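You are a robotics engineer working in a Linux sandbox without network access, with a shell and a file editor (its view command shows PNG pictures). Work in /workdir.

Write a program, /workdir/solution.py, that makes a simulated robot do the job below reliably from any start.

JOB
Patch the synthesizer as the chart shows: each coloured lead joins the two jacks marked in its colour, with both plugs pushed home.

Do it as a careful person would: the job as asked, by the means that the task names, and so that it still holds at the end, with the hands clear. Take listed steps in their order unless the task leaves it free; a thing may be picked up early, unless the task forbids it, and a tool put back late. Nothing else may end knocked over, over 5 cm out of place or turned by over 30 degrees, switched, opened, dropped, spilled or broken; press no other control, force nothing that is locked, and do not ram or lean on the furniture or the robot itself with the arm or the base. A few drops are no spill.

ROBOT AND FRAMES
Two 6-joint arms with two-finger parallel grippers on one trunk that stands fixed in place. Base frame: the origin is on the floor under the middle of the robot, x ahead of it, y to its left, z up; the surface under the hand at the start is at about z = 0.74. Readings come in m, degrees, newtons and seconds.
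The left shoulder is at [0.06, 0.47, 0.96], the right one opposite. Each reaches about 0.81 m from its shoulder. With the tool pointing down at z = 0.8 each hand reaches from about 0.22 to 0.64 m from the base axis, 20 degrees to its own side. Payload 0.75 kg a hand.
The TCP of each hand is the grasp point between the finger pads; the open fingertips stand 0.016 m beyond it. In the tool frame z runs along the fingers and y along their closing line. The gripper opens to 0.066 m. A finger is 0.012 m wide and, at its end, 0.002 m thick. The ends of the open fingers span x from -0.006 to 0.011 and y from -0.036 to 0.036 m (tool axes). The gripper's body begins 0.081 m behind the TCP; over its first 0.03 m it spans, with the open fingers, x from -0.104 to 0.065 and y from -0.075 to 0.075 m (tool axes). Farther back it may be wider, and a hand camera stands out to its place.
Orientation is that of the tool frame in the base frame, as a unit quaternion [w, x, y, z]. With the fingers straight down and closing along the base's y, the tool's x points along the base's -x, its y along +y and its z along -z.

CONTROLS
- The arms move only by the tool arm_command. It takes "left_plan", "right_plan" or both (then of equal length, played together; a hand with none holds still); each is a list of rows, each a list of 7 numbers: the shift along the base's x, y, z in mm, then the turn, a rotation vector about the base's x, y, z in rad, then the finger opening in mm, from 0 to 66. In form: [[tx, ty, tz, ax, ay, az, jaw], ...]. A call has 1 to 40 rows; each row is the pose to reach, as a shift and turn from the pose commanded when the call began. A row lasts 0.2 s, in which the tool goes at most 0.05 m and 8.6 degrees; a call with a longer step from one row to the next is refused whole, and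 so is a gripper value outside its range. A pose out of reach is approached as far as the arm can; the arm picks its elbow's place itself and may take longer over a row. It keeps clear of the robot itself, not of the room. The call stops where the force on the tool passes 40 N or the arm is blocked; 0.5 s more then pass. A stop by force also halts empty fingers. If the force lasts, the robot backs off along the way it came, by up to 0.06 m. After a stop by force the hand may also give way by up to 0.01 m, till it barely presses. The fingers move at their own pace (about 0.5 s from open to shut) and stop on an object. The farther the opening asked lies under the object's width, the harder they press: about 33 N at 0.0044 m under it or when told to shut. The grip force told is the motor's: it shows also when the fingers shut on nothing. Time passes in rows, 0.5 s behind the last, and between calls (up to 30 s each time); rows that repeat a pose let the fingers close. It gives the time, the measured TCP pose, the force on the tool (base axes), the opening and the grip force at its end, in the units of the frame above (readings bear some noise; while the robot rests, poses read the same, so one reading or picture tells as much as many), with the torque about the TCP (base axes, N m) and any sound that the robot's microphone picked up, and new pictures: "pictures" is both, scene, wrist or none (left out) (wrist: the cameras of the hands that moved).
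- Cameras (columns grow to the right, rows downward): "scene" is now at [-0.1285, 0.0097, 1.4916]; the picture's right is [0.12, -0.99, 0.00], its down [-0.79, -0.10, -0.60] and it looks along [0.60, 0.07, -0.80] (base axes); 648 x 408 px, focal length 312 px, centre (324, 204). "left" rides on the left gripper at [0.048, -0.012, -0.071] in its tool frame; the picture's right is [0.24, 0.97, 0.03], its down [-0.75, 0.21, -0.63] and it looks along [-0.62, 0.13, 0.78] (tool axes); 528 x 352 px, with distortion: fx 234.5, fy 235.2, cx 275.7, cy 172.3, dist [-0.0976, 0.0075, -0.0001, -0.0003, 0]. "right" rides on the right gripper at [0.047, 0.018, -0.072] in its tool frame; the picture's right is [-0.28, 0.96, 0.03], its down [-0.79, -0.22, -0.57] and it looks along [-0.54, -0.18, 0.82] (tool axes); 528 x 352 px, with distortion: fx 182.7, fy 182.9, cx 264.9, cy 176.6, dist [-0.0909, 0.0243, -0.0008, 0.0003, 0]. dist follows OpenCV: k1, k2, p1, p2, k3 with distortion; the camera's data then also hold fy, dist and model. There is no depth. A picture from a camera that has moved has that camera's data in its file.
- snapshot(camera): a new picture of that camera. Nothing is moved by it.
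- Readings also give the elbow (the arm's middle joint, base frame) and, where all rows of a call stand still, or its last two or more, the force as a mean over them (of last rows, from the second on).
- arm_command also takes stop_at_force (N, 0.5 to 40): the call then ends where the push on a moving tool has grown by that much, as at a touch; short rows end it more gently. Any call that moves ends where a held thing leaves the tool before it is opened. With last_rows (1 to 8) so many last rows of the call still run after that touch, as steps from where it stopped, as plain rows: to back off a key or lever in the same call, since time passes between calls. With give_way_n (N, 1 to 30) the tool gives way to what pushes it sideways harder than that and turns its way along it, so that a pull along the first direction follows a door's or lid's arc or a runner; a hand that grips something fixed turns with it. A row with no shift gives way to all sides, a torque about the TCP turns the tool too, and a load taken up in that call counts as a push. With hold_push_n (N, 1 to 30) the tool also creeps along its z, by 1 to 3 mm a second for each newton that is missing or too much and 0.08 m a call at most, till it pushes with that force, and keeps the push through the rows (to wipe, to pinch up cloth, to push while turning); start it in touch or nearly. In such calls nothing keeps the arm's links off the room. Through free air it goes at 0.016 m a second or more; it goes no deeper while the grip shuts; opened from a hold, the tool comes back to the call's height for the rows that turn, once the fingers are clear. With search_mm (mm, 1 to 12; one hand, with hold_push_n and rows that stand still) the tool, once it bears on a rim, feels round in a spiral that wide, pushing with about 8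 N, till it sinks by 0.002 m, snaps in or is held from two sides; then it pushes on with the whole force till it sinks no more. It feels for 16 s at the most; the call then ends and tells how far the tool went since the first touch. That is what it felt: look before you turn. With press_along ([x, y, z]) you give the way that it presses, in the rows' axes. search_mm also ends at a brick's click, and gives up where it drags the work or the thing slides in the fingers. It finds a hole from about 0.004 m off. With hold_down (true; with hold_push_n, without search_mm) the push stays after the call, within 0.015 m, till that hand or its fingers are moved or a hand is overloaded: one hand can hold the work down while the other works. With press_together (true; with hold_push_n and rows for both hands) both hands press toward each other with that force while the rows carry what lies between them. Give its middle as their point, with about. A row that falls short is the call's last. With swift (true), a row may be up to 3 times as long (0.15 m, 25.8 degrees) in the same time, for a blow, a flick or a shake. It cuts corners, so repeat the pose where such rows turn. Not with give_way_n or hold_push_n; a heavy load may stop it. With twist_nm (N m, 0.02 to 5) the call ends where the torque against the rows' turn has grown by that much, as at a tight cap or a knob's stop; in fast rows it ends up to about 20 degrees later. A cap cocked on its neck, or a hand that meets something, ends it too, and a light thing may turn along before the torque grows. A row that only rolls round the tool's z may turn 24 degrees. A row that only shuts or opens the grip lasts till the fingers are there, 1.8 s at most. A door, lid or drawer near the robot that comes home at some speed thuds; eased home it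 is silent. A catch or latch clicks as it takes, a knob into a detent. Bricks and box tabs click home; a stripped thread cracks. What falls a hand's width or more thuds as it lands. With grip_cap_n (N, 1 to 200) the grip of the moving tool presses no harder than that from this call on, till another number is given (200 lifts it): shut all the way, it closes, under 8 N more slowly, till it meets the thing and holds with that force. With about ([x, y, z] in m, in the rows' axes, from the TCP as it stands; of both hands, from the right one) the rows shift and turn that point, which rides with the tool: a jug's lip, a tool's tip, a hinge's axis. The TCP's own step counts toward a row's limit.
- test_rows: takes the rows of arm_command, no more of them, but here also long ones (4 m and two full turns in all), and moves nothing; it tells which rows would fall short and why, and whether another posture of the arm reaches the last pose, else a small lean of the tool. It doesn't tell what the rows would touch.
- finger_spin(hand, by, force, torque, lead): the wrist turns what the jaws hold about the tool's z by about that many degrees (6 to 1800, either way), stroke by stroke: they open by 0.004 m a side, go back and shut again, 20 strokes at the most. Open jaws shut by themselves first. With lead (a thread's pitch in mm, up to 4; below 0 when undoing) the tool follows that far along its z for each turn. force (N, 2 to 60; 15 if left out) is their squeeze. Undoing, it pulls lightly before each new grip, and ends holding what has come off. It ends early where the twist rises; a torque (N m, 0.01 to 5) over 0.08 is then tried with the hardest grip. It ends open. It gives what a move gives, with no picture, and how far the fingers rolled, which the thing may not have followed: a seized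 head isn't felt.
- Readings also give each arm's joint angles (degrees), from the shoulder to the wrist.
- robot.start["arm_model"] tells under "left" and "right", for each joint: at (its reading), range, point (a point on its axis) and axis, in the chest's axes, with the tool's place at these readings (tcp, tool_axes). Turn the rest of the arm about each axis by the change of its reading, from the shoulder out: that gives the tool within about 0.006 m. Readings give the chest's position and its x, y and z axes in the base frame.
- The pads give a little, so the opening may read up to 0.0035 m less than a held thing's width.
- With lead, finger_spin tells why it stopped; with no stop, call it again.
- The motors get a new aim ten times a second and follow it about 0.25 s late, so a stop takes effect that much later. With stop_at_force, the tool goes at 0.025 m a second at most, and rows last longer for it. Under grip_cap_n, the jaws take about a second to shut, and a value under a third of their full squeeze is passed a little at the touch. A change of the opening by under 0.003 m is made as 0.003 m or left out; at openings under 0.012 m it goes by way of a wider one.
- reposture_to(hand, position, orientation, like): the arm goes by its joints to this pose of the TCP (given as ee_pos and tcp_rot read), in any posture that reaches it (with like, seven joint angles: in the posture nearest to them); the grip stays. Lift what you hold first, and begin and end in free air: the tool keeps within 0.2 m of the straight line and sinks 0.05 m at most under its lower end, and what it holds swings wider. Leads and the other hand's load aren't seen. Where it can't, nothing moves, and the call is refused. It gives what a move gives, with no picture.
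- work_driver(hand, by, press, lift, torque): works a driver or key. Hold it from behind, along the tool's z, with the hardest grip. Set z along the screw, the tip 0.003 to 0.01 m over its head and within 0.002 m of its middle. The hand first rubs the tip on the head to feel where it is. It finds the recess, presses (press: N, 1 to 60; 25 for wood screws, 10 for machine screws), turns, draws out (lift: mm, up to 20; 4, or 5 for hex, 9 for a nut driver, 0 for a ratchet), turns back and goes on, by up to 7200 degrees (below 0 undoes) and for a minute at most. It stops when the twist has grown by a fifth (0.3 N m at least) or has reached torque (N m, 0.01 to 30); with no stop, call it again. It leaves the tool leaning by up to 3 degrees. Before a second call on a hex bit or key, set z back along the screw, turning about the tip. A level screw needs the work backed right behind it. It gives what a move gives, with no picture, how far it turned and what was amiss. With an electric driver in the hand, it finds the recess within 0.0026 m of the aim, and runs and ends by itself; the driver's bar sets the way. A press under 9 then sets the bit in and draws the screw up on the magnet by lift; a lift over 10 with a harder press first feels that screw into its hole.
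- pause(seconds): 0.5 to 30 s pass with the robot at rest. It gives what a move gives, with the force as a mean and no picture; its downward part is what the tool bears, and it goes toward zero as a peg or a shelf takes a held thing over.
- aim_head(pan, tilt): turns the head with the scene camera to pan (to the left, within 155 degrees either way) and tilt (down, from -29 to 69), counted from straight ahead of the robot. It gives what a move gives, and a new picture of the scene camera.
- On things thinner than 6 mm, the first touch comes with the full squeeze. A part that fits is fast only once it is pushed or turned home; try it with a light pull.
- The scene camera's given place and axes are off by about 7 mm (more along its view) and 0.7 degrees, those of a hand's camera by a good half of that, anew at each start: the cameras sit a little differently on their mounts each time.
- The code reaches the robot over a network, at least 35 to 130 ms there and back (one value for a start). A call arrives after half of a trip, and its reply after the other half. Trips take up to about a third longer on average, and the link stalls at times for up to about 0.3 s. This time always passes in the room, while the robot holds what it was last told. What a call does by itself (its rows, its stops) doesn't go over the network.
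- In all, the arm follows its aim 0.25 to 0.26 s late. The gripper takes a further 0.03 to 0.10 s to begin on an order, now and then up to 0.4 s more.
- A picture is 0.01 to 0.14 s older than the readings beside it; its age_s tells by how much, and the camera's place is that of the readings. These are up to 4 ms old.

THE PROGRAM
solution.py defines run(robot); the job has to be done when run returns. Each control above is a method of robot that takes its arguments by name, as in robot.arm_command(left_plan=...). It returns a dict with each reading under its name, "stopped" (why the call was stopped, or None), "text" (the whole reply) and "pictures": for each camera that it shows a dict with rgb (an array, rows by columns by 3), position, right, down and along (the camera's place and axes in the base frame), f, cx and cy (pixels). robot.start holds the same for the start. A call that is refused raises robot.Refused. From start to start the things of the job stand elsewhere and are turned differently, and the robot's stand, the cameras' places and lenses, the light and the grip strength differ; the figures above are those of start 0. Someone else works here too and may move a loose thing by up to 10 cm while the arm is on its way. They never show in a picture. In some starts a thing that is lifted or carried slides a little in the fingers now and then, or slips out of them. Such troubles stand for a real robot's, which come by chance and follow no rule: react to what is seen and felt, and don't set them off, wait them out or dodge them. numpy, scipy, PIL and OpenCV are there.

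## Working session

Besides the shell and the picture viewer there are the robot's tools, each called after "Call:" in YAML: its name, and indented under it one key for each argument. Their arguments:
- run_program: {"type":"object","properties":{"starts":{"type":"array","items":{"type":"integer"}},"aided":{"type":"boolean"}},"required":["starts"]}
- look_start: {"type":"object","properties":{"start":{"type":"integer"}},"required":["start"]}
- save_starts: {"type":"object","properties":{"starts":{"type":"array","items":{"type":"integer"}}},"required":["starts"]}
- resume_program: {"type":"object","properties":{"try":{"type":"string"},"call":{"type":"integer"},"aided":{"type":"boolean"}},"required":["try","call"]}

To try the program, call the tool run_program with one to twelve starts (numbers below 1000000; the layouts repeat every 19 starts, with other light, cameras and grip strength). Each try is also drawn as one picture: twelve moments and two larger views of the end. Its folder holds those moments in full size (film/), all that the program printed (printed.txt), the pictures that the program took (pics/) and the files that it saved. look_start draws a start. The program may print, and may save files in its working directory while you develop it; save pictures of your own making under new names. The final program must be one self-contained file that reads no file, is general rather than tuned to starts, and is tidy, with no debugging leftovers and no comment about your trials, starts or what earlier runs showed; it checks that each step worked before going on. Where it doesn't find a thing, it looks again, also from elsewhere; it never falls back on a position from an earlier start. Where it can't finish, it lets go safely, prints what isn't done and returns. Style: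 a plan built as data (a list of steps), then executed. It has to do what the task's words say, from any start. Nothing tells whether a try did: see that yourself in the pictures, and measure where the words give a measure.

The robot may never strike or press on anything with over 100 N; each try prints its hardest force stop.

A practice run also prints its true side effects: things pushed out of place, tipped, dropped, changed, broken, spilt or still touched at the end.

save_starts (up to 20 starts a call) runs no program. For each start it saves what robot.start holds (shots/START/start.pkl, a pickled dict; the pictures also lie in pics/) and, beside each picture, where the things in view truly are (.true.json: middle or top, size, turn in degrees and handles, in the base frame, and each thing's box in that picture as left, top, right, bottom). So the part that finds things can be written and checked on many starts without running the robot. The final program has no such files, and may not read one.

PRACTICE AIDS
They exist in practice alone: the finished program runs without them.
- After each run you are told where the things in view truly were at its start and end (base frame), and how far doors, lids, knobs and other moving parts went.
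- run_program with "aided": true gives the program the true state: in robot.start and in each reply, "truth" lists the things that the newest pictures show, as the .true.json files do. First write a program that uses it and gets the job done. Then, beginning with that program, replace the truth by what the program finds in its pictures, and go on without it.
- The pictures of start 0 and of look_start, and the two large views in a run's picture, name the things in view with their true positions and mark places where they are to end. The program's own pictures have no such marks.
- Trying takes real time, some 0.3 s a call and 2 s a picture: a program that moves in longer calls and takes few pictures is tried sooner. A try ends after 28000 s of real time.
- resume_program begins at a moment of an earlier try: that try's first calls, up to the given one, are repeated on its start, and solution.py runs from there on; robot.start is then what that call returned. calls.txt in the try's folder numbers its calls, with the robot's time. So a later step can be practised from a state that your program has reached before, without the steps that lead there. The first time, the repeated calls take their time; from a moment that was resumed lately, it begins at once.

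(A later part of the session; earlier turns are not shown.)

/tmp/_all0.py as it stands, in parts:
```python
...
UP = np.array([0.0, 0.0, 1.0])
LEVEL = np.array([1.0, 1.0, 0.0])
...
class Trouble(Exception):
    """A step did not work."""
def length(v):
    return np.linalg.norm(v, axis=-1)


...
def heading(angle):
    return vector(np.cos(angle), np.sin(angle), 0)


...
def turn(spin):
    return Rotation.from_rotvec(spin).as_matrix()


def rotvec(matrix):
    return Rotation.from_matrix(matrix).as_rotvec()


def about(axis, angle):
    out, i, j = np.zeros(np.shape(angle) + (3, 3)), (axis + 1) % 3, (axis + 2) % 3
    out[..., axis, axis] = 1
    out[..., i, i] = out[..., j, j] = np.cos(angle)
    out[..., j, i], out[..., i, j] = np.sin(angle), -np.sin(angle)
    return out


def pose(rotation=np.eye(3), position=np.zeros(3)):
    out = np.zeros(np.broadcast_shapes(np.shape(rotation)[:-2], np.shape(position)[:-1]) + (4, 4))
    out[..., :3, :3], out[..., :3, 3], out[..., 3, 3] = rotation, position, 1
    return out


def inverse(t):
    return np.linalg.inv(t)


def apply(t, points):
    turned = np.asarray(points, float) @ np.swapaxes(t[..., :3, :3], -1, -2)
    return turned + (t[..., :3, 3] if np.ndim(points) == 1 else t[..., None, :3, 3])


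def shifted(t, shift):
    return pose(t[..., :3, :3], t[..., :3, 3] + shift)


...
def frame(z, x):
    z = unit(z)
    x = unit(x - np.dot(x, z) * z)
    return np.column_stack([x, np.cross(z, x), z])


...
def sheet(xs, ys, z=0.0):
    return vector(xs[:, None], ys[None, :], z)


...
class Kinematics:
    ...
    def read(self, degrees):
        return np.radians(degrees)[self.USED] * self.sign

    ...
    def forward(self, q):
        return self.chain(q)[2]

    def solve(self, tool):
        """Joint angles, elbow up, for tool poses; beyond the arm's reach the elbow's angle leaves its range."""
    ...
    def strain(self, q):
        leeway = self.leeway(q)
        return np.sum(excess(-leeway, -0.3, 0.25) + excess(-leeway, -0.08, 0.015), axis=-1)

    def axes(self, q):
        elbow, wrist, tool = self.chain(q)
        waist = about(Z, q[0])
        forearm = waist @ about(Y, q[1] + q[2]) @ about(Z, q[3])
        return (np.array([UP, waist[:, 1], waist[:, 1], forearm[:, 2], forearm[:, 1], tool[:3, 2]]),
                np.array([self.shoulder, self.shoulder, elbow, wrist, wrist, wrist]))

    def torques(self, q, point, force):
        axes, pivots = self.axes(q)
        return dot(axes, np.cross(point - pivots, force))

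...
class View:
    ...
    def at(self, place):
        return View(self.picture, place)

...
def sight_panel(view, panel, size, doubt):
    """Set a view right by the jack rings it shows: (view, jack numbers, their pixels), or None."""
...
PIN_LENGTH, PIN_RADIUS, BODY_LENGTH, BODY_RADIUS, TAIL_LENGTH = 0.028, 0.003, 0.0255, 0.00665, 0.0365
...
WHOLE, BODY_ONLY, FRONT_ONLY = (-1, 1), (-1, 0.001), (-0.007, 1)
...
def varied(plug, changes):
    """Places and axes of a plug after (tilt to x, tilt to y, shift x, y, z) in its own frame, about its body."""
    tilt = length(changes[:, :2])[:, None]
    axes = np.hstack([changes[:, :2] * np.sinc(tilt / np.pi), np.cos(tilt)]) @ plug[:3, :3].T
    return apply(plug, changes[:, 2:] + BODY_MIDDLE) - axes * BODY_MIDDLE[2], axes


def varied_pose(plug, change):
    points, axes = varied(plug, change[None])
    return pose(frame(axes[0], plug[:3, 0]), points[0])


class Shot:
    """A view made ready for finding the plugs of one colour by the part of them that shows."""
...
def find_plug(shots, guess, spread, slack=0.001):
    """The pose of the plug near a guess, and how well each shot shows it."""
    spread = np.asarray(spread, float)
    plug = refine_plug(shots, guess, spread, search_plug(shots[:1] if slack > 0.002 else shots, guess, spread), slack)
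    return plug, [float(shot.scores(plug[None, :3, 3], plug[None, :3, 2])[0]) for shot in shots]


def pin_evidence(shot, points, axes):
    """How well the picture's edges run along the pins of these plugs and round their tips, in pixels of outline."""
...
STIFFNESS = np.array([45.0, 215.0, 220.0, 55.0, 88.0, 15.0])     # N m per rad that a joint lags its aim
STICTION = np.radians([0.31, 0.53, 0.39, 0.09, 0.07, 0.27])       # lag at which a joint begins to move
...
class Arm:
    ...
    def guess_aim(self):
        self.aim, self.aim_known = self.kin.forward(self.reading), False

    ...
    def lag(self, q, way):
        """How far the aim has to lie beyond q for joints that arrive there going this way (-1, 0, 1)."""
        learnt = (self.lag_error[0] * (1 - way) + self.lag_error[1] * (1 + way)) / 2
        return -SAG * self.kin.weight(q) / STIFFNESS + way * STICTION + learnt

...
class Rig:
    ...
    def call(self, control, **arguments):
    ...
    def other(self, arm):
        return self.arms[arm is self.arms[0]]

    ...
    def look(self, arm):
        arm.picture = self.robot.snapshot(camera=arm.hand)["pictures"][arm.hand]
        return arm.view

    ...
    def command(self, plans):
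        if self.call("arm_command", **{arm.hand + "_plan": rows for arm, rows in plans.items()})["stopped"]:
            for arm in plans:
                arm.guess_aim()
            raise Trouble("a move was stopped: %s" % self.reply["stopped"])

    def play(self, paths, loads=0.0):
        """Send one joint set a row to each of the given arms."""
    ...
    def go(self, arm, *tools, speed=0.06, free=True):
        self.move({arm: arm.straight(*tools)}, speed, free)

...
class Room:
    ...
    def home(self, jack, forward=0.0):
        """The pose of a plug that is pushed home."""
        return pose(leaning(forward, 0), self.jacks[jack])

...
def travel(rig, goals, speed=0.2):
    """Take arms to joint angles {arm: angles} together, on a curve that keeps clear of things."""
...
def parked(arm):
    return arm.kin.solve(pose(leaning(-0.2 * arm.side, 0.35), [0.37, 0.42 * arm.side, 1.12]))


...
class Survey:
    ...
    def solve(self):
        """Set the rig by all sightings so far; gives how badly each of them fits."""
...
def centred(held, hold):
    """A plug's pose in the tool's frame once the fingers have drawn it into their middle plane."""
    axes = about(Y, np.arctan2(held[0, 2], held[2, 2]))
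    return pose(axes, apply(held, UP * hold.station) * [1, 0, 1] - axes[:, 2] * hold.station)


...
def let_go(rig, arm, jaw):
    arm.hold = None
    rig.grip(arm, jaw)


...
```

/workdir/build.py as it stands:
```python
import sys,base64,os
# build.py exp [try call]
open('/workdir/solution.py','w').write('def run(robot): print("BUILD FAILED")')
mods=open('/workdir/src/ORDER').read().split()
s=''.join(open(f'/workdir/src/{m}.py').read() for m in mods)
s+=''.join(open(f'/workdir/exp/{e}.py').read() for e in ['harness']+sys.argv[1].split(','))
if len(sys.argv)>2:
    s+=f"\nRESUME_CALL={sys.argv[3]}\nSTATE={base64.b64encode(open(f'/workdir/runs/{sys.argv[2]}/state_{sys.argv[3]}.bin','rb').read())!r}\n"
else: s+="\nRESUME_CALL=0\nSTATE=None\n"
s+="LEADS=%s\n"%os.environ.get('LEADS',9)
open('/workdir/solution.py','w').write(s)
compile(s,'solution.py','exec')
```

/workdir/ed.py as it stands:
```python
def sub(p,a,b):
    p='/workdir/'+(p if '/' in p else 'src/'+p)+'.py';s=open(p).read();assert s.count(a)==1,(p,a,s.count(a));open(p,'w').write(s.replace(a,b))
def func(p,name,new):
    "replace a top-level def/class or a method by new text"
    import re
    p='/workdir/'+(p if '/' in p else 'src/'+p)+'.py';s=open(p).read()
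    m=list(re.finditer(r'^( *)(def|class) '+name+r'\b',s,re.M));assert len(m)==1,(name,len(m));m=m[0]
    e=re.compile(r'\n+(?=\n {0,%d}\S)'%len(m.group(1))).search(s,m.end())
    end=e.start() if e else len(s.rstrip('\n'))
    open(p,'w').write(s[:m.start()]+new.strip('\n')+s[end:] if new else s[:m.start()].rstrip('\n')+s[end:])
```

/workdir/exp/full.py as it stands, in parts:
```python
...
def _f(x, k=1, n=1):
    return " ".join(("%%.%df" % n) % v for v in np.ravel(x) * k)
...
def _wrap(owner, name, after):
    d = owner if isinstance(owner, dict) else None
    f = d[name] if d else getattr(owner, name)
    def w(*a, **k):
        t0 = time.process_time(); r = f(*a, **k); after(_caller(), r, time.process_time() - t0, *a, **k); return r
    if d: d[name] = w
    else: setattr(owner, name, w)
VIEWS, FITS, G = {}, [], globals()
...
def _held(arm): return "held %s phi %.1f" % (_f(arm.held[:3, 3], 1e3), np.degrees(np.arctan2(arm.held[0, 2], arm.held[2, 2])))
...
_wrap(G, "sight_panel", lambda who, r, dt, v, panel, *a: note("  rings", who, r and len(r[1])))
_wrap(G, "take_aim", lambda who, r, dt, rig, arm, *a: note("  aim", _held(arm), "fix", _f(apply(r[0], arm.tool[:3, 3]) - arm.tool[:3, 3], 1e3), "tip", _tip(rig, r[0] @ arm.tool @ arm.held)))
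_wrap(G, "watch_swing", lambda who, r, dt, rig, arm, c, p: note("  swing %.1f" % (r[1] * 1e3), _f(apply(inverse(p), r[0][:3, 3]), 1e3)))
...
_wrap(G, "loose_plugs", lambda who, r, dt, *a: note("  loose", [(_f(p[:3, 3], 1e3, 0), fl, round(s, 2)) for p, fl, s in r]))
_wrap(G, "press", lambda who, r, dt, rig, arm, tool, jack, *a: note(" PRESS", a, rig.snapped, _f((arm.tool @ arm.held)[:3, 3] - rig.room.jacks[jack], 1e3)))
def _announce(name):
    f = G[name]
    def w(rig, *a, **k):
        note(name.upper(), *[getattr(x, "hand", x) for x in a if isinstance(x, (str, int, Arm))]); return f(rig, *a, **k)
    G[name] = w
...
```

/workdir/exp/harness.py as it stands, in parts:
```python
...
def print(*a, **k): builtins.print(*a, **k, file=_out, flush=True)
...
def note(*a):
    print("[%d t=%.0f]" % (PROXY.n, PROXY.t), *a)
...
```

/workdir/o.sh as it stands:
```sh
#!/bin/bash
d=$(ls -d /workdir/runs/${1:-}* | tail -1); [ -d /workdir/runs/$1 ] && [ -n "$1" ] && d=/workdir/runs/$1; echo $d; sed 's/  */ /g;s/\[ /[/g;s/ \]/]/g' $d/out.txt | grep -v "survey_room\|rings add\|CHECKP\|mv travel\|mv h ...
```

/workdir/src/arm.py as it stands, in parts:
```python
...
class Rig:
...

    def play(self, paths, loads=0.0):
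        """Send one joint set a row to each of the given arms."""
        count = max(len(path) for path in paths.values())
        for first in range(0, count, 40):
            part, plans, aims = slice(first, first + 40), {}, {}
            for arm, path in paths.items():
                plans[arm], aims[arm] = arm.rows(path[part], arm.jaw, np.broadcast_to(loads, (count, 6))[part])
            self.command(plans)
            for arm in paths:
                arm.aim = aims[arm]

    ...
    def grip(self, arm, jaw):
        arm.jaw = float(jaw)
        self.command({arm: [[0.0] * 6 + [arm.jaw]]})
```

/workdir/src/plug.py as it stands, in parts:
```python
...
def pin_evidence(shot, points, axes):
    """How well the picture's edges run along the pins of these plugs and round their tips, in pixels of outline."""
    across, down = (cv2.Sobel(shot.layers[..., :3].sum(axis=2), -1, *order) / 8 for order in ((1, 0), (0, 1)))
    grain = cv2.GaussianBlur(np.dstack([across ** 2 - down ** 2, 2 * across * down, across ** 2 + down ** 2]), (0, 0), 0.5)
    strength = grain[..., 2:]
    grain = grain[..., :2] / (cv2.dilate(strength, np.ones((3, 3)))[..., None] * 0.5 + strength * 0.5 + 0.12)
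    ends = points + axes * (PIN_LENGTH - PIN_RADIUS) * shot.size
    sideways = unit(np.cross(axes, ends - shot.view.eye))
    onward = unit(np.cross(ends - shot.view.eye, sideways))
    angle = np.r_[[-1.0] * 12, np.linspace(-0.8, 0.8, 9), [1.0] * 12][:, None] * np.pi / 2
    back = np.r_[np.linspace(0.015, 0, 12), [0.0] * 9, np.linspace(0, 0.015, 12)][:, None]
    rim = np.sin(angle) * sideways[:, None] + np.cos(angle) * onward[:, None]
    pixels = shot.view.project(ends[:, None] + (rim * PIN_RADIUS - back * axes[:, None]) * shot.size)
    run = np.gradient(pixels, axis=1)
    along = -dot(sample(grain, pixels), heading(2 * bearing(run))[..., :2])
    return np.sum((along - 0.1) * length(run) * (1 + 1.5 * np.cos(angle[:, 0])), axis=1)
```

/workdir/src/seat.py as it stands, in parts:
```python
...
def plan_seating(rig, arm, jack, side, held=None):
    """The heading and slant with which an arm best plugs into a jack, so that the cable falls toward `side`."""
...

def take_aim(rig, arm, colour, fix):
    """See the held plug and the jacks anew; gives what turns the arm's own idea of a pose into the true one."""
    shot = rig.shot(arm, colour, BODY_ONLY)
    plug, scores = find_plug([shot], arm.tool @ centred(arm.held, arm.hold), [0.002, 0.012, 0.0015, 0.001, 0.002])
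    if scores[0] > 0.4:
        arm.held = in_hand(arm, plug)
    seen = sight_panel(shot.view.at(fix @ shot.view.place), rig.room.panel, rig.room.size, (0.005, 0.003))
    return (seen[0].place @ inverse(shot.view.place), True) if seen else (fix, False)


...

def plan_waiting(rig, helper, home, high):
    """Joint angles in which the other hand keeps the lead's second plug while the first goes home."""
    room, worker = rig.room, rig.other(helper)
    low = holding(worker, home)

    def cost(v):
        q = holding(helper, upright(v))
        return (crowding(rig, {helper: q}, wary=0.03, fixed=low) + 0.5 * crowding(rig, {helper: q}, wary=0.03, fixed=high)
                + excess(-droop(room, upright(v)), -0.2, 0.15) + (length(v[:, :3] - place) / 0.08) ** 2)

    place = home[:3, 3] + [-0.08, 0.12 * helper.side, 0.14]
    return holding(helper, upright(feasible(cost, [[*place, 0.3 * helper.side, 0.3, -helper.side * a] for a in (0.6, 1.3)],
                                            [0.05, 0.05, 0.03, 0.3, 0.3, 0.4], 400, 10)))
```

View /workdir/v/a.png

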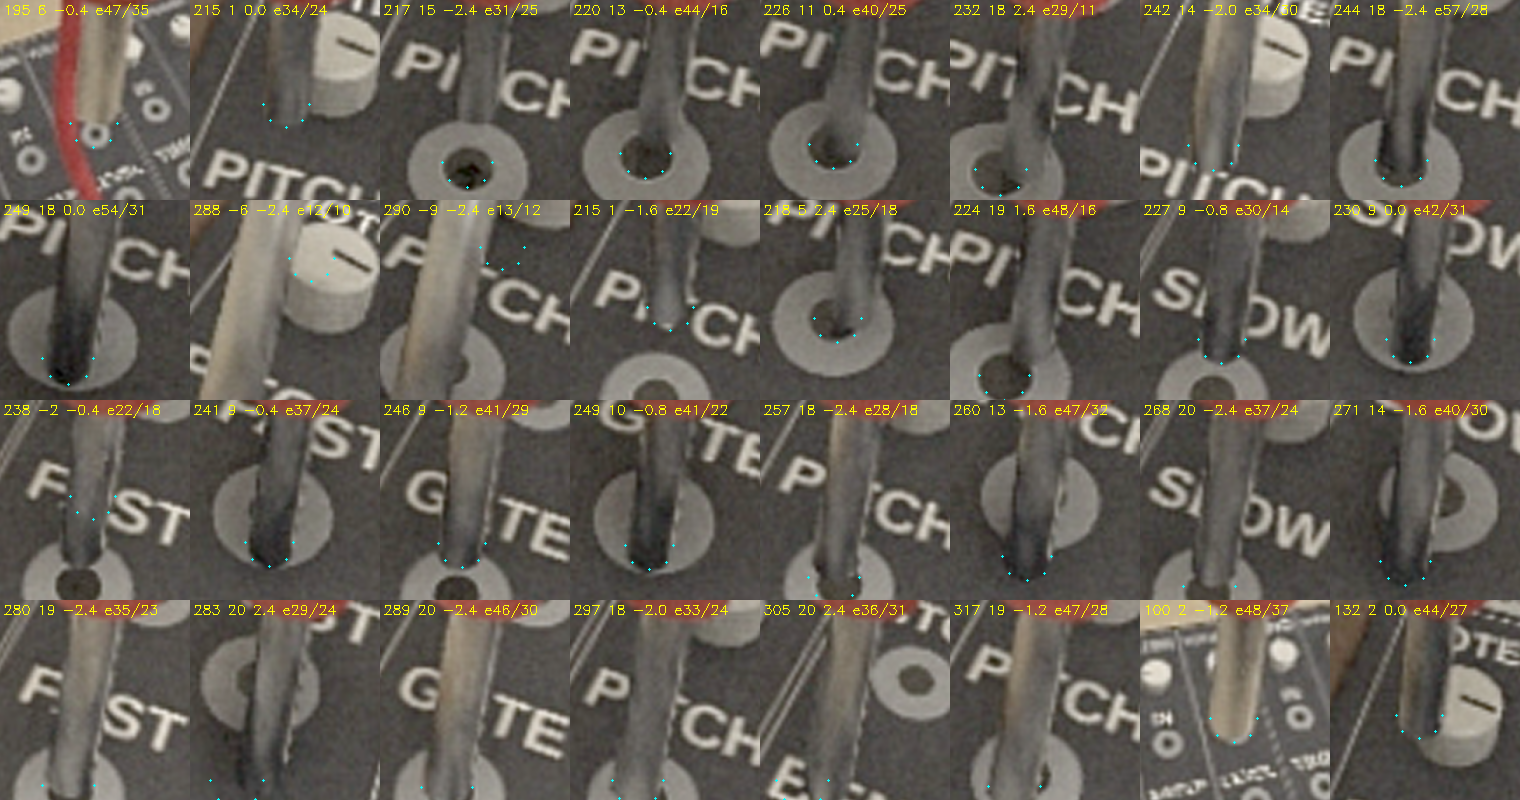

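```bash
cd /workdir && python - <<'E'
from ed import *
sub('plug',"(rim * PIN_RADIUS - back","(rim * PIN_RADIUS * 0.93 - back")
func('arm','rows','''    def aims(self, path, loads):
        """The poses to command for joint angles and added joint torques."""
        aims, last = [], self.q
        for q, load in zip(path, loads):
            moving = np.abs(q - last) > 0.0012
            self.way = np.where(moving, np.sign(q - last), self.way if aims else 0.0)
            last = np.where(moving, q, last)
            aims.append(self.kin.forward(q - self.offset + self.lag(q, self.way) + load / STIFFNESS))
        return aims

    def row(self, aim):
        return np.r_[(aim[:3, 3] - self.aim[:3, 3]) * 1000, rotvec(aim[:3, :3] @ self.aim[:3, :3].T), self.jaw].tolist()''')
func('arm','command','''    def command(self, aims):
        """Send one aim a row to each of the given arms."""
        reply = self.call("arm_command", **{arm.hand + "_plan": [arm.row(aim) for aim in aims[arm]] for arm in aims})
        for arm in aims:
            arm.aim = aims[arm][-1]
            if reply["stopped"]:
                arm.guess_aim()
        if reply["stopped"]:
            raise Trouble("a move was stopped: %s" % reply["stopped"])''')
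func('arm','play','''    def play(self, paths, loads=0.0):
        """Take arms through one set of joint angles a row."""
        count = max(len(path) for path in paths.values())
        for first in range(0, count, 40):
            part = slice(first, first + 40)
            self.command({arm: arm.aims(path[part], np.broadcast_to(loads, (count, 6))[part]) for arm, path in paths.items()})''')
func('arm','reach','''    def nudge(self, arm, change, rows):
        """Turn joints a little; the others keep their aim, so that they stay stuck where they are."""
        way = np.where(np.abs(change) > 0.0007, np.sign(change), arm.way)
        first, arm.way = arm.kin.solve(arm.aim) + (way - arm.way) * STICTION, way
        self.command({arm: arm.kin.forward(first + np.outer(np.arange(1, rows + 1) / rows, change))})

    def sink(self, arm, depth):
        self.nudge(arm, arm.kin.solve(shifted(arm.tool, -UP * depth)) - arm.q, 1 + int(abs(depth) / 0.002))

    def trim(self, arm, point, goal):
        """Bring a point of the tool exactly over a goal with the wrist, whose joints stick least."""
        for _ in range(5):
            now, (axes, pivots) = apply(arm.tool, point), arm.kin.axes(arm.q)
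            if length((goal - now)[:2]) < 0.0004:
                break
            change = np.linalg.pinv(np.cross(axes, now - pivots)[3:5, :2].T, 0.1) @ (goal - now)[:2]
            self.nudge(arm, np.r_[0, 0, 0, np.clip(0.9 * change, -0.03, 0.03), 0], 2)''')
sub('arm',"self.command({arm: [[0.0] * 6 + [arm.jaw]]})","self.command({arm: [arm.aim]})")
s=open('src/seat.py').read()
a,b=s.index('def take_aim'),s.index('def plan_waiting')
s=s[:a]+'''def see_held(arm, shots):
    """Measure how the plug sits in the hand, from shots whose cameras are placed in the tool's frame."""
    body, scores = find_plug(shots, centred(arm.held, arm.hold), [0.002, 0.012, 0.002, 0.001, 0.003], 1e-5)
    if max(scores) < 0.3:
        raise Trouble("the %s hand does not see its plug" % arm.hand)
    tilts = sheet(np.arange(-0.45, 0.45, 0.01), np.arange(-0.042, 0.043, 0.007)).reshape(-1, 3)
    changes = np.pad(tilts, ((0, 0), (0, 2)))
    evidence = np.array([pin_evidence(shot, *varied(body, changes)) for shot in shots])
    merit = evidence.sum(axis=0) - 0.5 * evidence.max(axis=0) - 40 * np.abs(tilts[:, 0]) - (tilts[:, 1] / 0.02) ** 2
    arm.held = varied_pose(body, changes[np.argmax(merit)])
    return abs(tilts[np.argmax(merit), 0])


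class Seating:
    """One plug's way into one jack."""

    def __init__(self, rig, arm, colour, jack, side):
        self.rig, self.arm, self.colour, self.pin = rig, arm, colour, PIN_LENGTH * rig.room.size
        self.forward = plan_seating(rig, arm, jack, side, arm.held)[0][0]
        self.home = rig.room.home(jack, self.forward)
        self.fix = pose()    # turns the arm's own idea of a pose into the true one

    def over(self, height, aside=0.0):
        """The tool pose with the plug's tip this high over the jack."""
        return inverse(self.fix) @ shifted(self.home, UP * (self.pin + height) + aside) @ inverse(self.arm.held)

    @property
    def tip(self):
        return apply(self.fix @ self.arm.tool @ self.arm.held, UP * self.pin) - self.home[:3, 3]

    def shot_from(self, height):
        self.rig.go(self.arm, self.over(height))
        return Shot(self.rig.look(self.arm).at(self.arm.mount), self.arm.tint, self.colour, self.rig.room.size, BODY_ONLY)

    def see_jacks(self):
        view = self.arm.view
        seen = sight_panel(view.at(self.fix @ view.place), self.rig.room.panel, self.rig.room.size, (0.005, 0.003))
        if seen:
            self.fix = seen[0].place @ inverse(view.place)
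        return bool(seen)

    def take_aim(self):
        for _ in range(3):
            if see_held(self.arm, [self.shot_from(height) for height in (0.04, 0.031, 0.022)]) < 0.1:
                break
        seen = self.see_jacks()
        self.shot_from(0.009)
        if not (self.see_jacks() or seen):
            raise Trouble("the %s camera does not see the jacks" % self.arm.hand)

    def find_hole(self):
        """Lower the tip into the jack. It must not be dragged over the panel: the plug would turn in the fingers."""
        rig, arm, lift = self.rig, self.arm, np.zeros(3)
        for attempt in range(9):
            self.take_aim()
            aside = lift * LEVEL + 0.001 * np.sqrt(max(attempt - 1, 0)) * heading(self.forward + 2.4 * attempt)
            rig.go(arm, self.over(lift[2] + 0.003, aside), speed=0.02)
            rig.trim(arm, apply(arm.held, UP * self.pin), apply(inverse(self.fix), self.home[:3, 3] + aside))
            for depth, least in ((0.005, 0.003), (0.01, 0.006)):
                rig.sink(arm, self.tip[2] + depth)
                if self.tip[2] > -least:
                    break
            else:
                return
            sight = apply(arm.tool @ arm.held, UP * self.pin) - arm.view.eye
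            lift = sight / sight[2] * np.clip(self.tip[2], -0.002, 0.002)
            rig.look(arm)
            rig.go(arm, shifted(arm.tool, UP * 0.01))
        raise Trouble("the %s plug does not find its jack" % self.colour)

    def press(self, newtons, rocking=0.0):
        """Push down with these forces, one a row, while rocking the plug about the jack."""
        place = apply(inverse(self.fix), self.home[:3, 3])
        leans = rocking * heading(np.arange(len(newtons)) * 0.8) * np.hanning(len(newtons))[:, None] ** 0.3
        tool = self.over(self.tip[2] - 0.002 * (newtons[-1] > 0))
        path = self.arm.kin.solve(pose(turn(leans), place) @ shifted(tool, -place))
        self.rig.play({self.arm: path}, np.outer(newtons, self.arm.kin.torques(path[0], place, -UP)))

    def push_home(self):
        """Push harder as long as the plug does not go on, until it is heard to snap in."""
        self.rig.snapped, force, stalls = False, 14.0, 0
        self.press(np.linspace(0, force, 4)[1:])
        for _ in range(16):
            before = self.tip[2]
            self.press([force] * (10 if stalls else 2), 0.015 * min(stalls, 2))
            if self.rig.snapped or stalls > 3:
                break
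            if before - self.tip[2] < 0.002:
                stalls += force > 25 and before - self.tip[2] < 0.0007
                force = min(force + 4, 30.0)
        self.press(np.linspace(force, 0, 5)[1:])
        return self.rig.snapped


def plug_in(rig, arm, colour, jack, side):
    """Put the held plug into a jack and push it until it snaps home."""
    room, helper, seating = rig.room, rig.other(arm), Seating(rig, arm, colour, jack, side)
    lay = 0.03 * heading(side) * (room.anchor is not None)
    highs = arm.kin.solve(np.array([seating.over(0.1, lay), seating.over(0.1), seating.over(0.07)]))
    high = highs[np.argmin(arm.kin.strain(highs) + [0, 2, 4])]
    travel(rig, {arm: high, helper: plan_waiting(rig, helper, seating.home, high) if helper.hold else parked(helper)}, 0.15)
    seating.find_hole()
    if not seating.push_home():
        print("NOT SNAPPED", colour, jack)
    rig.look(arm)
    room.seated[jack] = colour
    room.anchor = jack if room.anchor is None else None
    let_go(rig, arm, 23)
    rig.go(arm, shifted(arm.tool, UP * 0.02), shifted(arm.tool, UP * 0.075 - heading(seating.forward) * 0.025))


'''+s[b:]
open('src/seat.py','w').write(s)
s=open('exp/full.py').read().split('\n')
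s=[l for l in s if not l.startswith(('_wrap(G, "take_aim"','_wrap(G, "press"'))]
s='\n'.join(s).replace('def _announce','''SEAT = [None]
def _st(): s = SEAT[0]; return _f(about(Z, -s.forward) @ s.tip, 1e3)
def _aimed(who, r, dt, s): SEAT[0] = s; note("  aim", _held(s.arm), "fix", _f(apply(s.fix, s.arm.tool[:3, 3]) - s.arm.tool[:3, 3], 1e3), "tip", _st())
_wrap(Seating, "take_aim", _aimed)
def _sh(who, r, dt, arm, shots):
    note("  tip seen", _held(arm), "lat %.1f" % np.degrees(arm.held[1, 2]))
    for s in shots: FITS.append(dict(who="tip", n=[s.view.picture["n"]], colour=s.colour, plug=VIEWS[s.view.picture["n"]]["tool"] @ arm.held, scores=[0]))
_wrap(G, "see_held", _sh)
_wrap(G, "see_slant", lambda who, r, dt, rig, arm, c: note("  slant", _held(arm)))
_wrap(Rig, "nudge", lambda who, r, dt, rig, arm, *a: note("  @", who, _st(), "F", _f(rig.reply[arm.hand + "_force"], 1, 0)))
_wrap(Seating, "press", lambda who, r, dt, s, n, *a: note("  @ press", n[-1], a, "SNAP" * s.rig.snapped, _st(), "lean", _f((about(Z, -s.forward) @ (s.fix @ s.arm.tool @ s.arm.held)[:3, 2])[:2], 57.3), "F", _f(s.rig.reply[s.arm.hand + "_force"], 1, 0)))
def _announce''')
open('exp/full.py','w').write(s)
E
LEADS=2 python build.py full 021_start0 101 && echo ok
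```

```text
ok
```

Call:
resume_program:
  try: "021_start0"
  call: 101

```text
start 0: the program ran to its end; ended at 613 s after 452 calls; force stops 0; side effects: none; picture: runs/025_start0/film.png
truly, at the start (base frame, m): red patch lead middle [0.455, -0.305, 0.743]; red plug middle [0.41, -0.213, 0.747], turned 5.0 degrees; red plug middle [0.47, -0.182, 0.747], turned 179.0 degrees; orange patch lead middle [0.455, 0.467, 0.743]; orange plug middle [0.398, 0.38, 0.747], turned -9.0 degrees; orange plug middle [0.447, 0.344, 0.747], turned 147.0 degrees; yellow patch lead middle [0.321, 0.441, 0.743]; yellow plug middle [0.33, 0.324, 0.747], turned -169.0 degrees; yellow plug middle [0.383, 0.348, 0.747], turned -158.0 degrees; green patch lead middle [0.613, 0.449, 0.743]; green plug middle [0.578, 0.348, 0.747], turned 162.0 degrees; green plug middle [0.593, 0.337, 0.747], turned 15.0 degrees; teal patch lead middle [0.677, 0.425, 0.743]; teal plug middle [0.637, 0.321, 0.747], turned 75.0 degrees; teal plug middle [0.688, 0.31, 0.747], turned 171.0 degrees; blue patch lead middle [0.501, -0.273, 0.745]
truly, at the end (base frame, m): red patch lead middle [0.551, 0.169, 0.831]; red plug middle [0.562, 0.139, 0.803], turned -124.0 degrees; red plug middle [0.569, 0.221, 0.803], turned 111.0 degrees; orange patch lead middle [0.521, 0.166, 0.828]; orange plug middle [0.558, 0.098, 0.803], turned 133.0 degrees; orange plug middle [0.525, 0.225, 0.803], turned 113.0 degrees; yellow patch lead middle [0.321, 0.441, 0.743]; yellow plug middle [0.33, 0.324, 0.747], turned -171.0 degrees; yellow plug middle [0.383, 0.348, 0.747], turned -165.0 degrees; green patch lead middle [0.613, 0.449, 0.743]; green plug middle [0.58, 0.347, 0.747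], turned 156.0 degrees; green plug middle [0.593, 0.337, 0.747], turned -5.0 degrees; teal patch lead middle [0.677, 0.425, 0.743]; teal plug middle [0.638, 0.321, 0.747], turned 23.0 degrees; teal plug middle [0.688, 0.31, 0.747], turned 169.0 degrees; blue patch lead middle [0.551, -0.259, 0.743]
```

```bash
cd /workdir && ./o.sh | grep -v "mv \|fit see_plug\|opt plan_c" | cut -c1-230 | head -150
```

```text
/workdir/runs/025_start0
[101 t=0] CATCH_OTHER_END left red
[115 t=153] swing 7.2 3.6 0.7 0.1
[123 t=159] swing 5.6 -0.2 0.5 0.2
[131 t=165] swing 5.9 1.4 0.3 0.1
[139 t=170] swing 4.3 -1.0 0.1 -0.0
[147 t=176] swing 2.7 0.8 0.1 0.0
[149 t=179] grip r 0 4.8 F -4 -8 4
[149 t=179] closed held -15.7 -0.0 4.5 phi 69.2
[149 t=179] PLUG_IN left red 0
[149 t=179] opt plan_waiting 0.0 0.48 0.10 0.94 -0.06 0.50 0.80 cpu 0.1
[156 t=188] fit see_held 0.74 0.74 0.72 d 0.2 0.1 -0.1 tilt 0.0 0.1
[156 t=188] tip seen held 7.4 0.2 23.8 phi 23.4 lat 0.5
[156 t=188] rings see_jacks 2
[158 t=190] rings see_jacks 3
[158 t=190] aim held 7.4 0.2 23.8 phi 23.4 fix 0.5 -0.1 0.4 tip 0.2 0.4 10.9
[160 t=192] @ trim -1.1 -0.6 2.5 F 2 -1 2
[161 t=193] @ trim -1.5 -1.2 2.0 F -1 -0 2
[162 t=194] @ trim 0.2 1.1 1.7 F -1 1 2
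[163 t=195] @ trim -1.7 -0.1 0.5 F -8 4 1
[164 t=196] @ trim -1.3 -0.1 0.2 F -8 4 1
[165 t=198] @ sink 0.7 -0.3 0.1 F -2 0 6
[173 t=203] fit see_held 0.73 0.73 0.74 d 0.6 0.1 -0.3 tilt 0.0 0.1
[173 t=203] tip seen held 8.3 -0.1 23.0 phi 26.3 lat -0.7
[173 t=203] rings see_jacks 2
[175 t=205] rings see_jacks 3
[175 t=205] aim held 8.3 -0.1 23.0 phi 26.3 fix 0.5 0.0 0.3 tip -0.4 -0.1 8.3
[177 t=208] @ trim -1.4 0.4 1.6 F -2 2 2
[178 t=209] @ trim -2.4 -1.1 0.8 F -1 1 2
[179 t=210] @ trim 1.1 -0.1 2.3 F 0 -2 1
[180 t=211] @ trim 0.2 -0.6 2.1 F -3 0 2
[181 t=212] @ trim 0.2 -0.6 2.1 F 1 -1 2
[182 t=213] @ sink 1.1 -0.5 2.1 F -2 1 7
[190 t=219] fit see_held 0.75 0.77 0.76 d -0.2 0.0 0.1 tilt 0.0 -0.2
[190 t=219] tip seen held 8.2 0.0 23.2 phi 26.3 lat -0.2
[190 t=219] rings see_jacks 2
[192 t=220] rings see_jacks 3
[192 t=220] aim held 8.2 0.0 23.2 phi 26.3 fix 0.1 0.4 -0.5 tip -0.6 1.2 9.0
[194 t=223] @ trim -1.9 -1.2 5.0 F -3 2 2
[195 t=225] @ sink -1.2 -1.3 -0.5 F -1 0 8
[203 t=230] fit see_held 0.75 0.75 0.75 d 0.3 0.0 -0.1 tilt 0.0 -0.1
[203 t=230] tip seen held 8.6 0.0 22.9 phi 27.5 lat -0.1
[203 t=230] rings see_jacks 2
[205 t=232] rings see_jacks 2
[205 t=232] aim held 8.6 0.0 22.9 phi 27.5 fix 0.6 0.1 -0.1 tip 1.3 -0.1 9.7
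[207 t=234] @ trim 1.5 1.9 1.6 F -0 -2 6
[208 t=236] @ trim 1.5 1.8 1.5 F 4 -2 5
[209 t=237] @ trim 1.5 1.8 1.5 F 3 -3 6
[210 t=238] @ trim 1.5 1.7 1.5 F 1 -1 6
[211 t=239] @ trim 1.5 1.7 1.5 F 1 -2 6
[212 t=240] @ sink 2.9 1.0 1.3 F -3 2 9
[220 t=246] fit see_held 0.74 0.76 0.74 d -1.9 0.5 1.8 tilt 0.0 0.6
[220 t=246] tip seen held 8.2 0.6 25.2 phi 29.8 lat 1.0
[220 t=246] rings see_jacks 2
[222 t=247] rings see_jacks 2
[222 t=247] aim held 8.2 0.6 25.2 phi 29.8 fix 0.4 -0.1 -0.2 tip -0.0 -0.9 8.0
[224 t=251] @ sink -1.4 -1.6 -1.0 F 2 -0 4
[232 t=256] fit see_held 0.74 0.75 0.74 d -0.6 0.6 0.3 tilt -0.0 0.2
[232 t=256] tip seen held 7.8 0.4 25.7 phi 29.8 lat -0.6
[232 t=256] rings see_jacks 2
[234 t=258] rings see_jacks 3
[234 t=258] aim held 7.8 0.4 25.7 phi 29.8 fix 0.3 0.1 0.1 tip -0.3 -0.7 8.6
[236 t=260] @ trim 2.4 -1.3 2.0 F -7 4 2
[237 t=262] @ trim 4.0 -0.5 2.9 F -6 5 2
[238 t=263] @ trim 4.0 -0.8 2.8 F -3 1 2
[239 t=264] @ trim 1.9 -3.2 1.7 F -5 3 1
[240 t=265] @ trim 2.2 0.5 0.7 F -6 4 1
[241 t=266] @ sink 2.0 0.2 -1.2 F -5 4 7
[249 t=272] fit see_held 0.69 0.72 0.72 d -0.1 0.6 0.1 tilt -0.0 0.1
[249 t=272] tip seen held 9.1 0.4 24.9 phi 37.2 lat -0.7
[255 t=276] fit see_held 0.63 0.65 0.69 d -1.6 0.7 0.7 tilt -0.0 -0.7
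[255 t=276] tip seen held 7.2 0.6 27.1 phi 31.5 lat -1.1
[255 t=276] rings see_jacks 1
[257 t=278] rings see_jacks 3
[257 t=278] aim held 7.2 0.6 27.1 phi 31.5 fix 0.8 0.0 0.2 tip -0.0 -0.0 8.8
[259 t=281] @ trim 0.4 2.1 1.0 F 0 -1 3
[260 t=282] @ sink 1.8 1.5 -2.3 F -1 -0 6
[268 t=288] fit see_held 0.70 0.74 0.71 d 1.3 0.5 -0.8 tilt -0.0 -0.2
[268 t=288] tip seen held 8.9 0.5 25.1 phi 37.2 lat -0.6
[274 t=292] fit see_held 0.65 0.67 0.69 d -1.7 0.6 0.9 tilt -0.0 -0.8
[274 t=292] tip seen held 7.1 0.5 27.4 phi 32.0 lat -1.2
[274 t=292] rings see_jacks 1
[276 t=294] rings see_jacks 3
[276 t=294] aim held 7.1 0.5 27.4 phi 32.0 fix 0.4 0.2 -0.2 tip -0.0 0.4 8.3
[278 t=297] @ sink 1.1 -2.4 -2.4 F 0 1 4
[286 t=302] fit see_held 0.69 0.71 0.76 d 1.4 0.5 -0.8 tilt -0.0 -0.3
[286 t=302] tip seen held 7.7 0.6 26.1 phi 30.8 lat 0.1
[286 t=302] rings see_jacks 2
[288 t=304] rings see_jacks 2
[288 t=304] aim held 7.7 0.6 26.1 phi 30.8 fix 0.6 -0.2 -0.1 tip 1.3 0.6 8.2
[290 t=307] @ trim 5.8 0.8 2.3 F -0 -0 3
[291 t=308] @ trim 4.8 1.4 1.6 F -1 1 1
[292 t=309] @ trim 5.0 1.6 1.8 F -1 2 2
[293 t=310] @ trim 2.9 0.6 0.8 F -4 2 1
[294 t=311] @ trim 5.1 2.6 1.1 F -1 1 3
[295 t=312] @ sink 4.8 2.4 -1.1 F -1 0 9
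TROUBLE the red plug does not find its jack
[297 t=313] RECOVER
[298 t=315] PLUG_IN left red 0
[298 t=315] opt plan_waiting 0.0 0.48 0.11 0.94 -0.07 0.50 0.88 cpu 0.1
[305 t=322] fit see_held 0.74 0.73 0.76 d 0.7 0.5 -0.3 tilt -0.0 0.2
[305 t=322] tip seen held 8.3 0.5 25.4 phi 32.0 lat 0.2
[305 t=322] rings see_jacks 1
[307 t=324] rings see_jacks 2
[307 t=324] aim held 8.3 0.5 25.4 phi 32.0 fix 0.5 0.4 -0.1 tip 0.5 -0.5 8.6
[309 t=326] @ sink -0.2 0.1 -3.5 F 1 1 4
[310 t=328] @ sink -0.2 0.4 -9.6 F -0 -0 5
[311 t=329] @ press 14.0 () 0.0 0.5 -16.5 lean 0.0 -0.0 F 4 -4 15
[312 t=330] @ press 14.0 (0.0,) 0.3 0.0 -20.1 lean 0.1 -0.2 F -4 2 16
[313 t=331] @ press 14.0 (0.0,) 0.6 0.3 -20.8 lean 0.1 0.3 F -6 2 20
[314 t=332] @ press 18.0 (0.0,) 0.8 -0.0 -24.0 lean 0.2 -0.2 F 4 -2 20
[315 t=333] @ press 18.0 (0.0,) 0.8 -0.0 -27.6 lean -0.0 0.1 F -1 1 19
[316 t=334] >> ['heard: snap']
[316 t=334] @ press 18.0 (0.0,) SNAP 0.9 -0.3 -30.6 lean 0.1 -0.0 F 5 -2 20
[317 t=336] @ press 0.0 () SNAP 0.6 0.4 -29.7 lean 0.0 -0.2 F 9 -4 -1
[319 t=337] grip l 23 23.4 F 8 -4 -4
[320 t=339] HAND_OVER right red
[320 t=339] opt plan_meeting 0.2 0.37 0.14 0.92 0.04 -0.00 1.53 -0.82 0.40 cpu 0.2
[327 t=351] grip l 0 12.2 F -4 6 -0
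[327 t=351] closed held 6.9 0.0 22.7 phi 22.7
[328 t=352] grip r 16.0 15.7 F 6 6 -5
[331 t=355] fit see_slant 0.90 d -1.6 -0.2 2.5 tilt 1.2 0.0
[331 t=355] slant held 7.2 0.0 22.6 phi 23.9
[331 t=355] PLUG_IN left red 2
[338 t=365] fit see_held 0.80 0.80 0.80 d -1.6 0.3 0.7 tilt 0.0 0.4
[338 t=365] tip seen held 6.1 0.3 23.9 phi 24.5 lat 0.4
[338 t=365] rings see_jacks 4
[340 t=367] rings see_jacks 5
[340 t=367] aim held 6.1 0.3 23.9 phi 24.5 fix 0.3 -0.1 -0.2 tip -0.2 -1.0 10.4
[342 t=369] @ trim -0.1 0.3 3.5 F -1 0 2
[343 t=371] @ sink 1.6 -0.4 0.1 F 0 -0 6
[351 t=376] fit see_held 0.81 0.81 0.82 d -1.7 0.7 2.0 tilt 0.0 1.0
[351 t=376] tip seen held 5.5 0.4 26.3 phi 25.7 lat -0.2
[351 t=376] rings see_jacks 4
[353 t=378] rings see_jacks 4
[353 t=378] aim held 5.5 0.4 26.3 phi 25.7 fix 0.3 0.1 -0.4 tip -0.8 0.2 9.4
[355 t=381] @ trim 0.4 0.4 4.0 F -3 4 3
[356 t=382] @ trim -0.6 -0.8 3.4 F -2 2 2
[357 t=383] @ trim -0.2 -0.5 3.5 F -2 1 3
[358 t=384] @ trim 0.4 0.2 3.7 F 2 -1 4
[359 t=385] @ trim 0.2 0.2 3.7 F 1 -2 3
[360 t=386] @ sink -0.4 0.2 -2.7 F 2 -1 4
[368 t=392] fit see_held 0.79 0.82 0.82 d -1.0 0.8 0.7 tilt 0.0 0.8
[368 t=392] tip seen held 4.1 0.7 27.7 phi 21.7 lat 0.0
[368 t=392] rings see_jacks 4
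[370 t=394] rings see_jacks 5
[370 t=394] aim held 4.1 0.7 27.7 phi 21.7 fix 0.3 -0.1 -0.1 tip -0.3 -0.1 9.7
[372 t=397] @ trim 1.8 -0.6 1.7 F -8 6 1
[373 t=398] @ sink 2.8 -0.9 -2.6 F -0 0 4
[381 t=404] fit see_held 0.81 0.82 0.83 d -0.3 1.1 0.8 tilt 0.0 1.5
```

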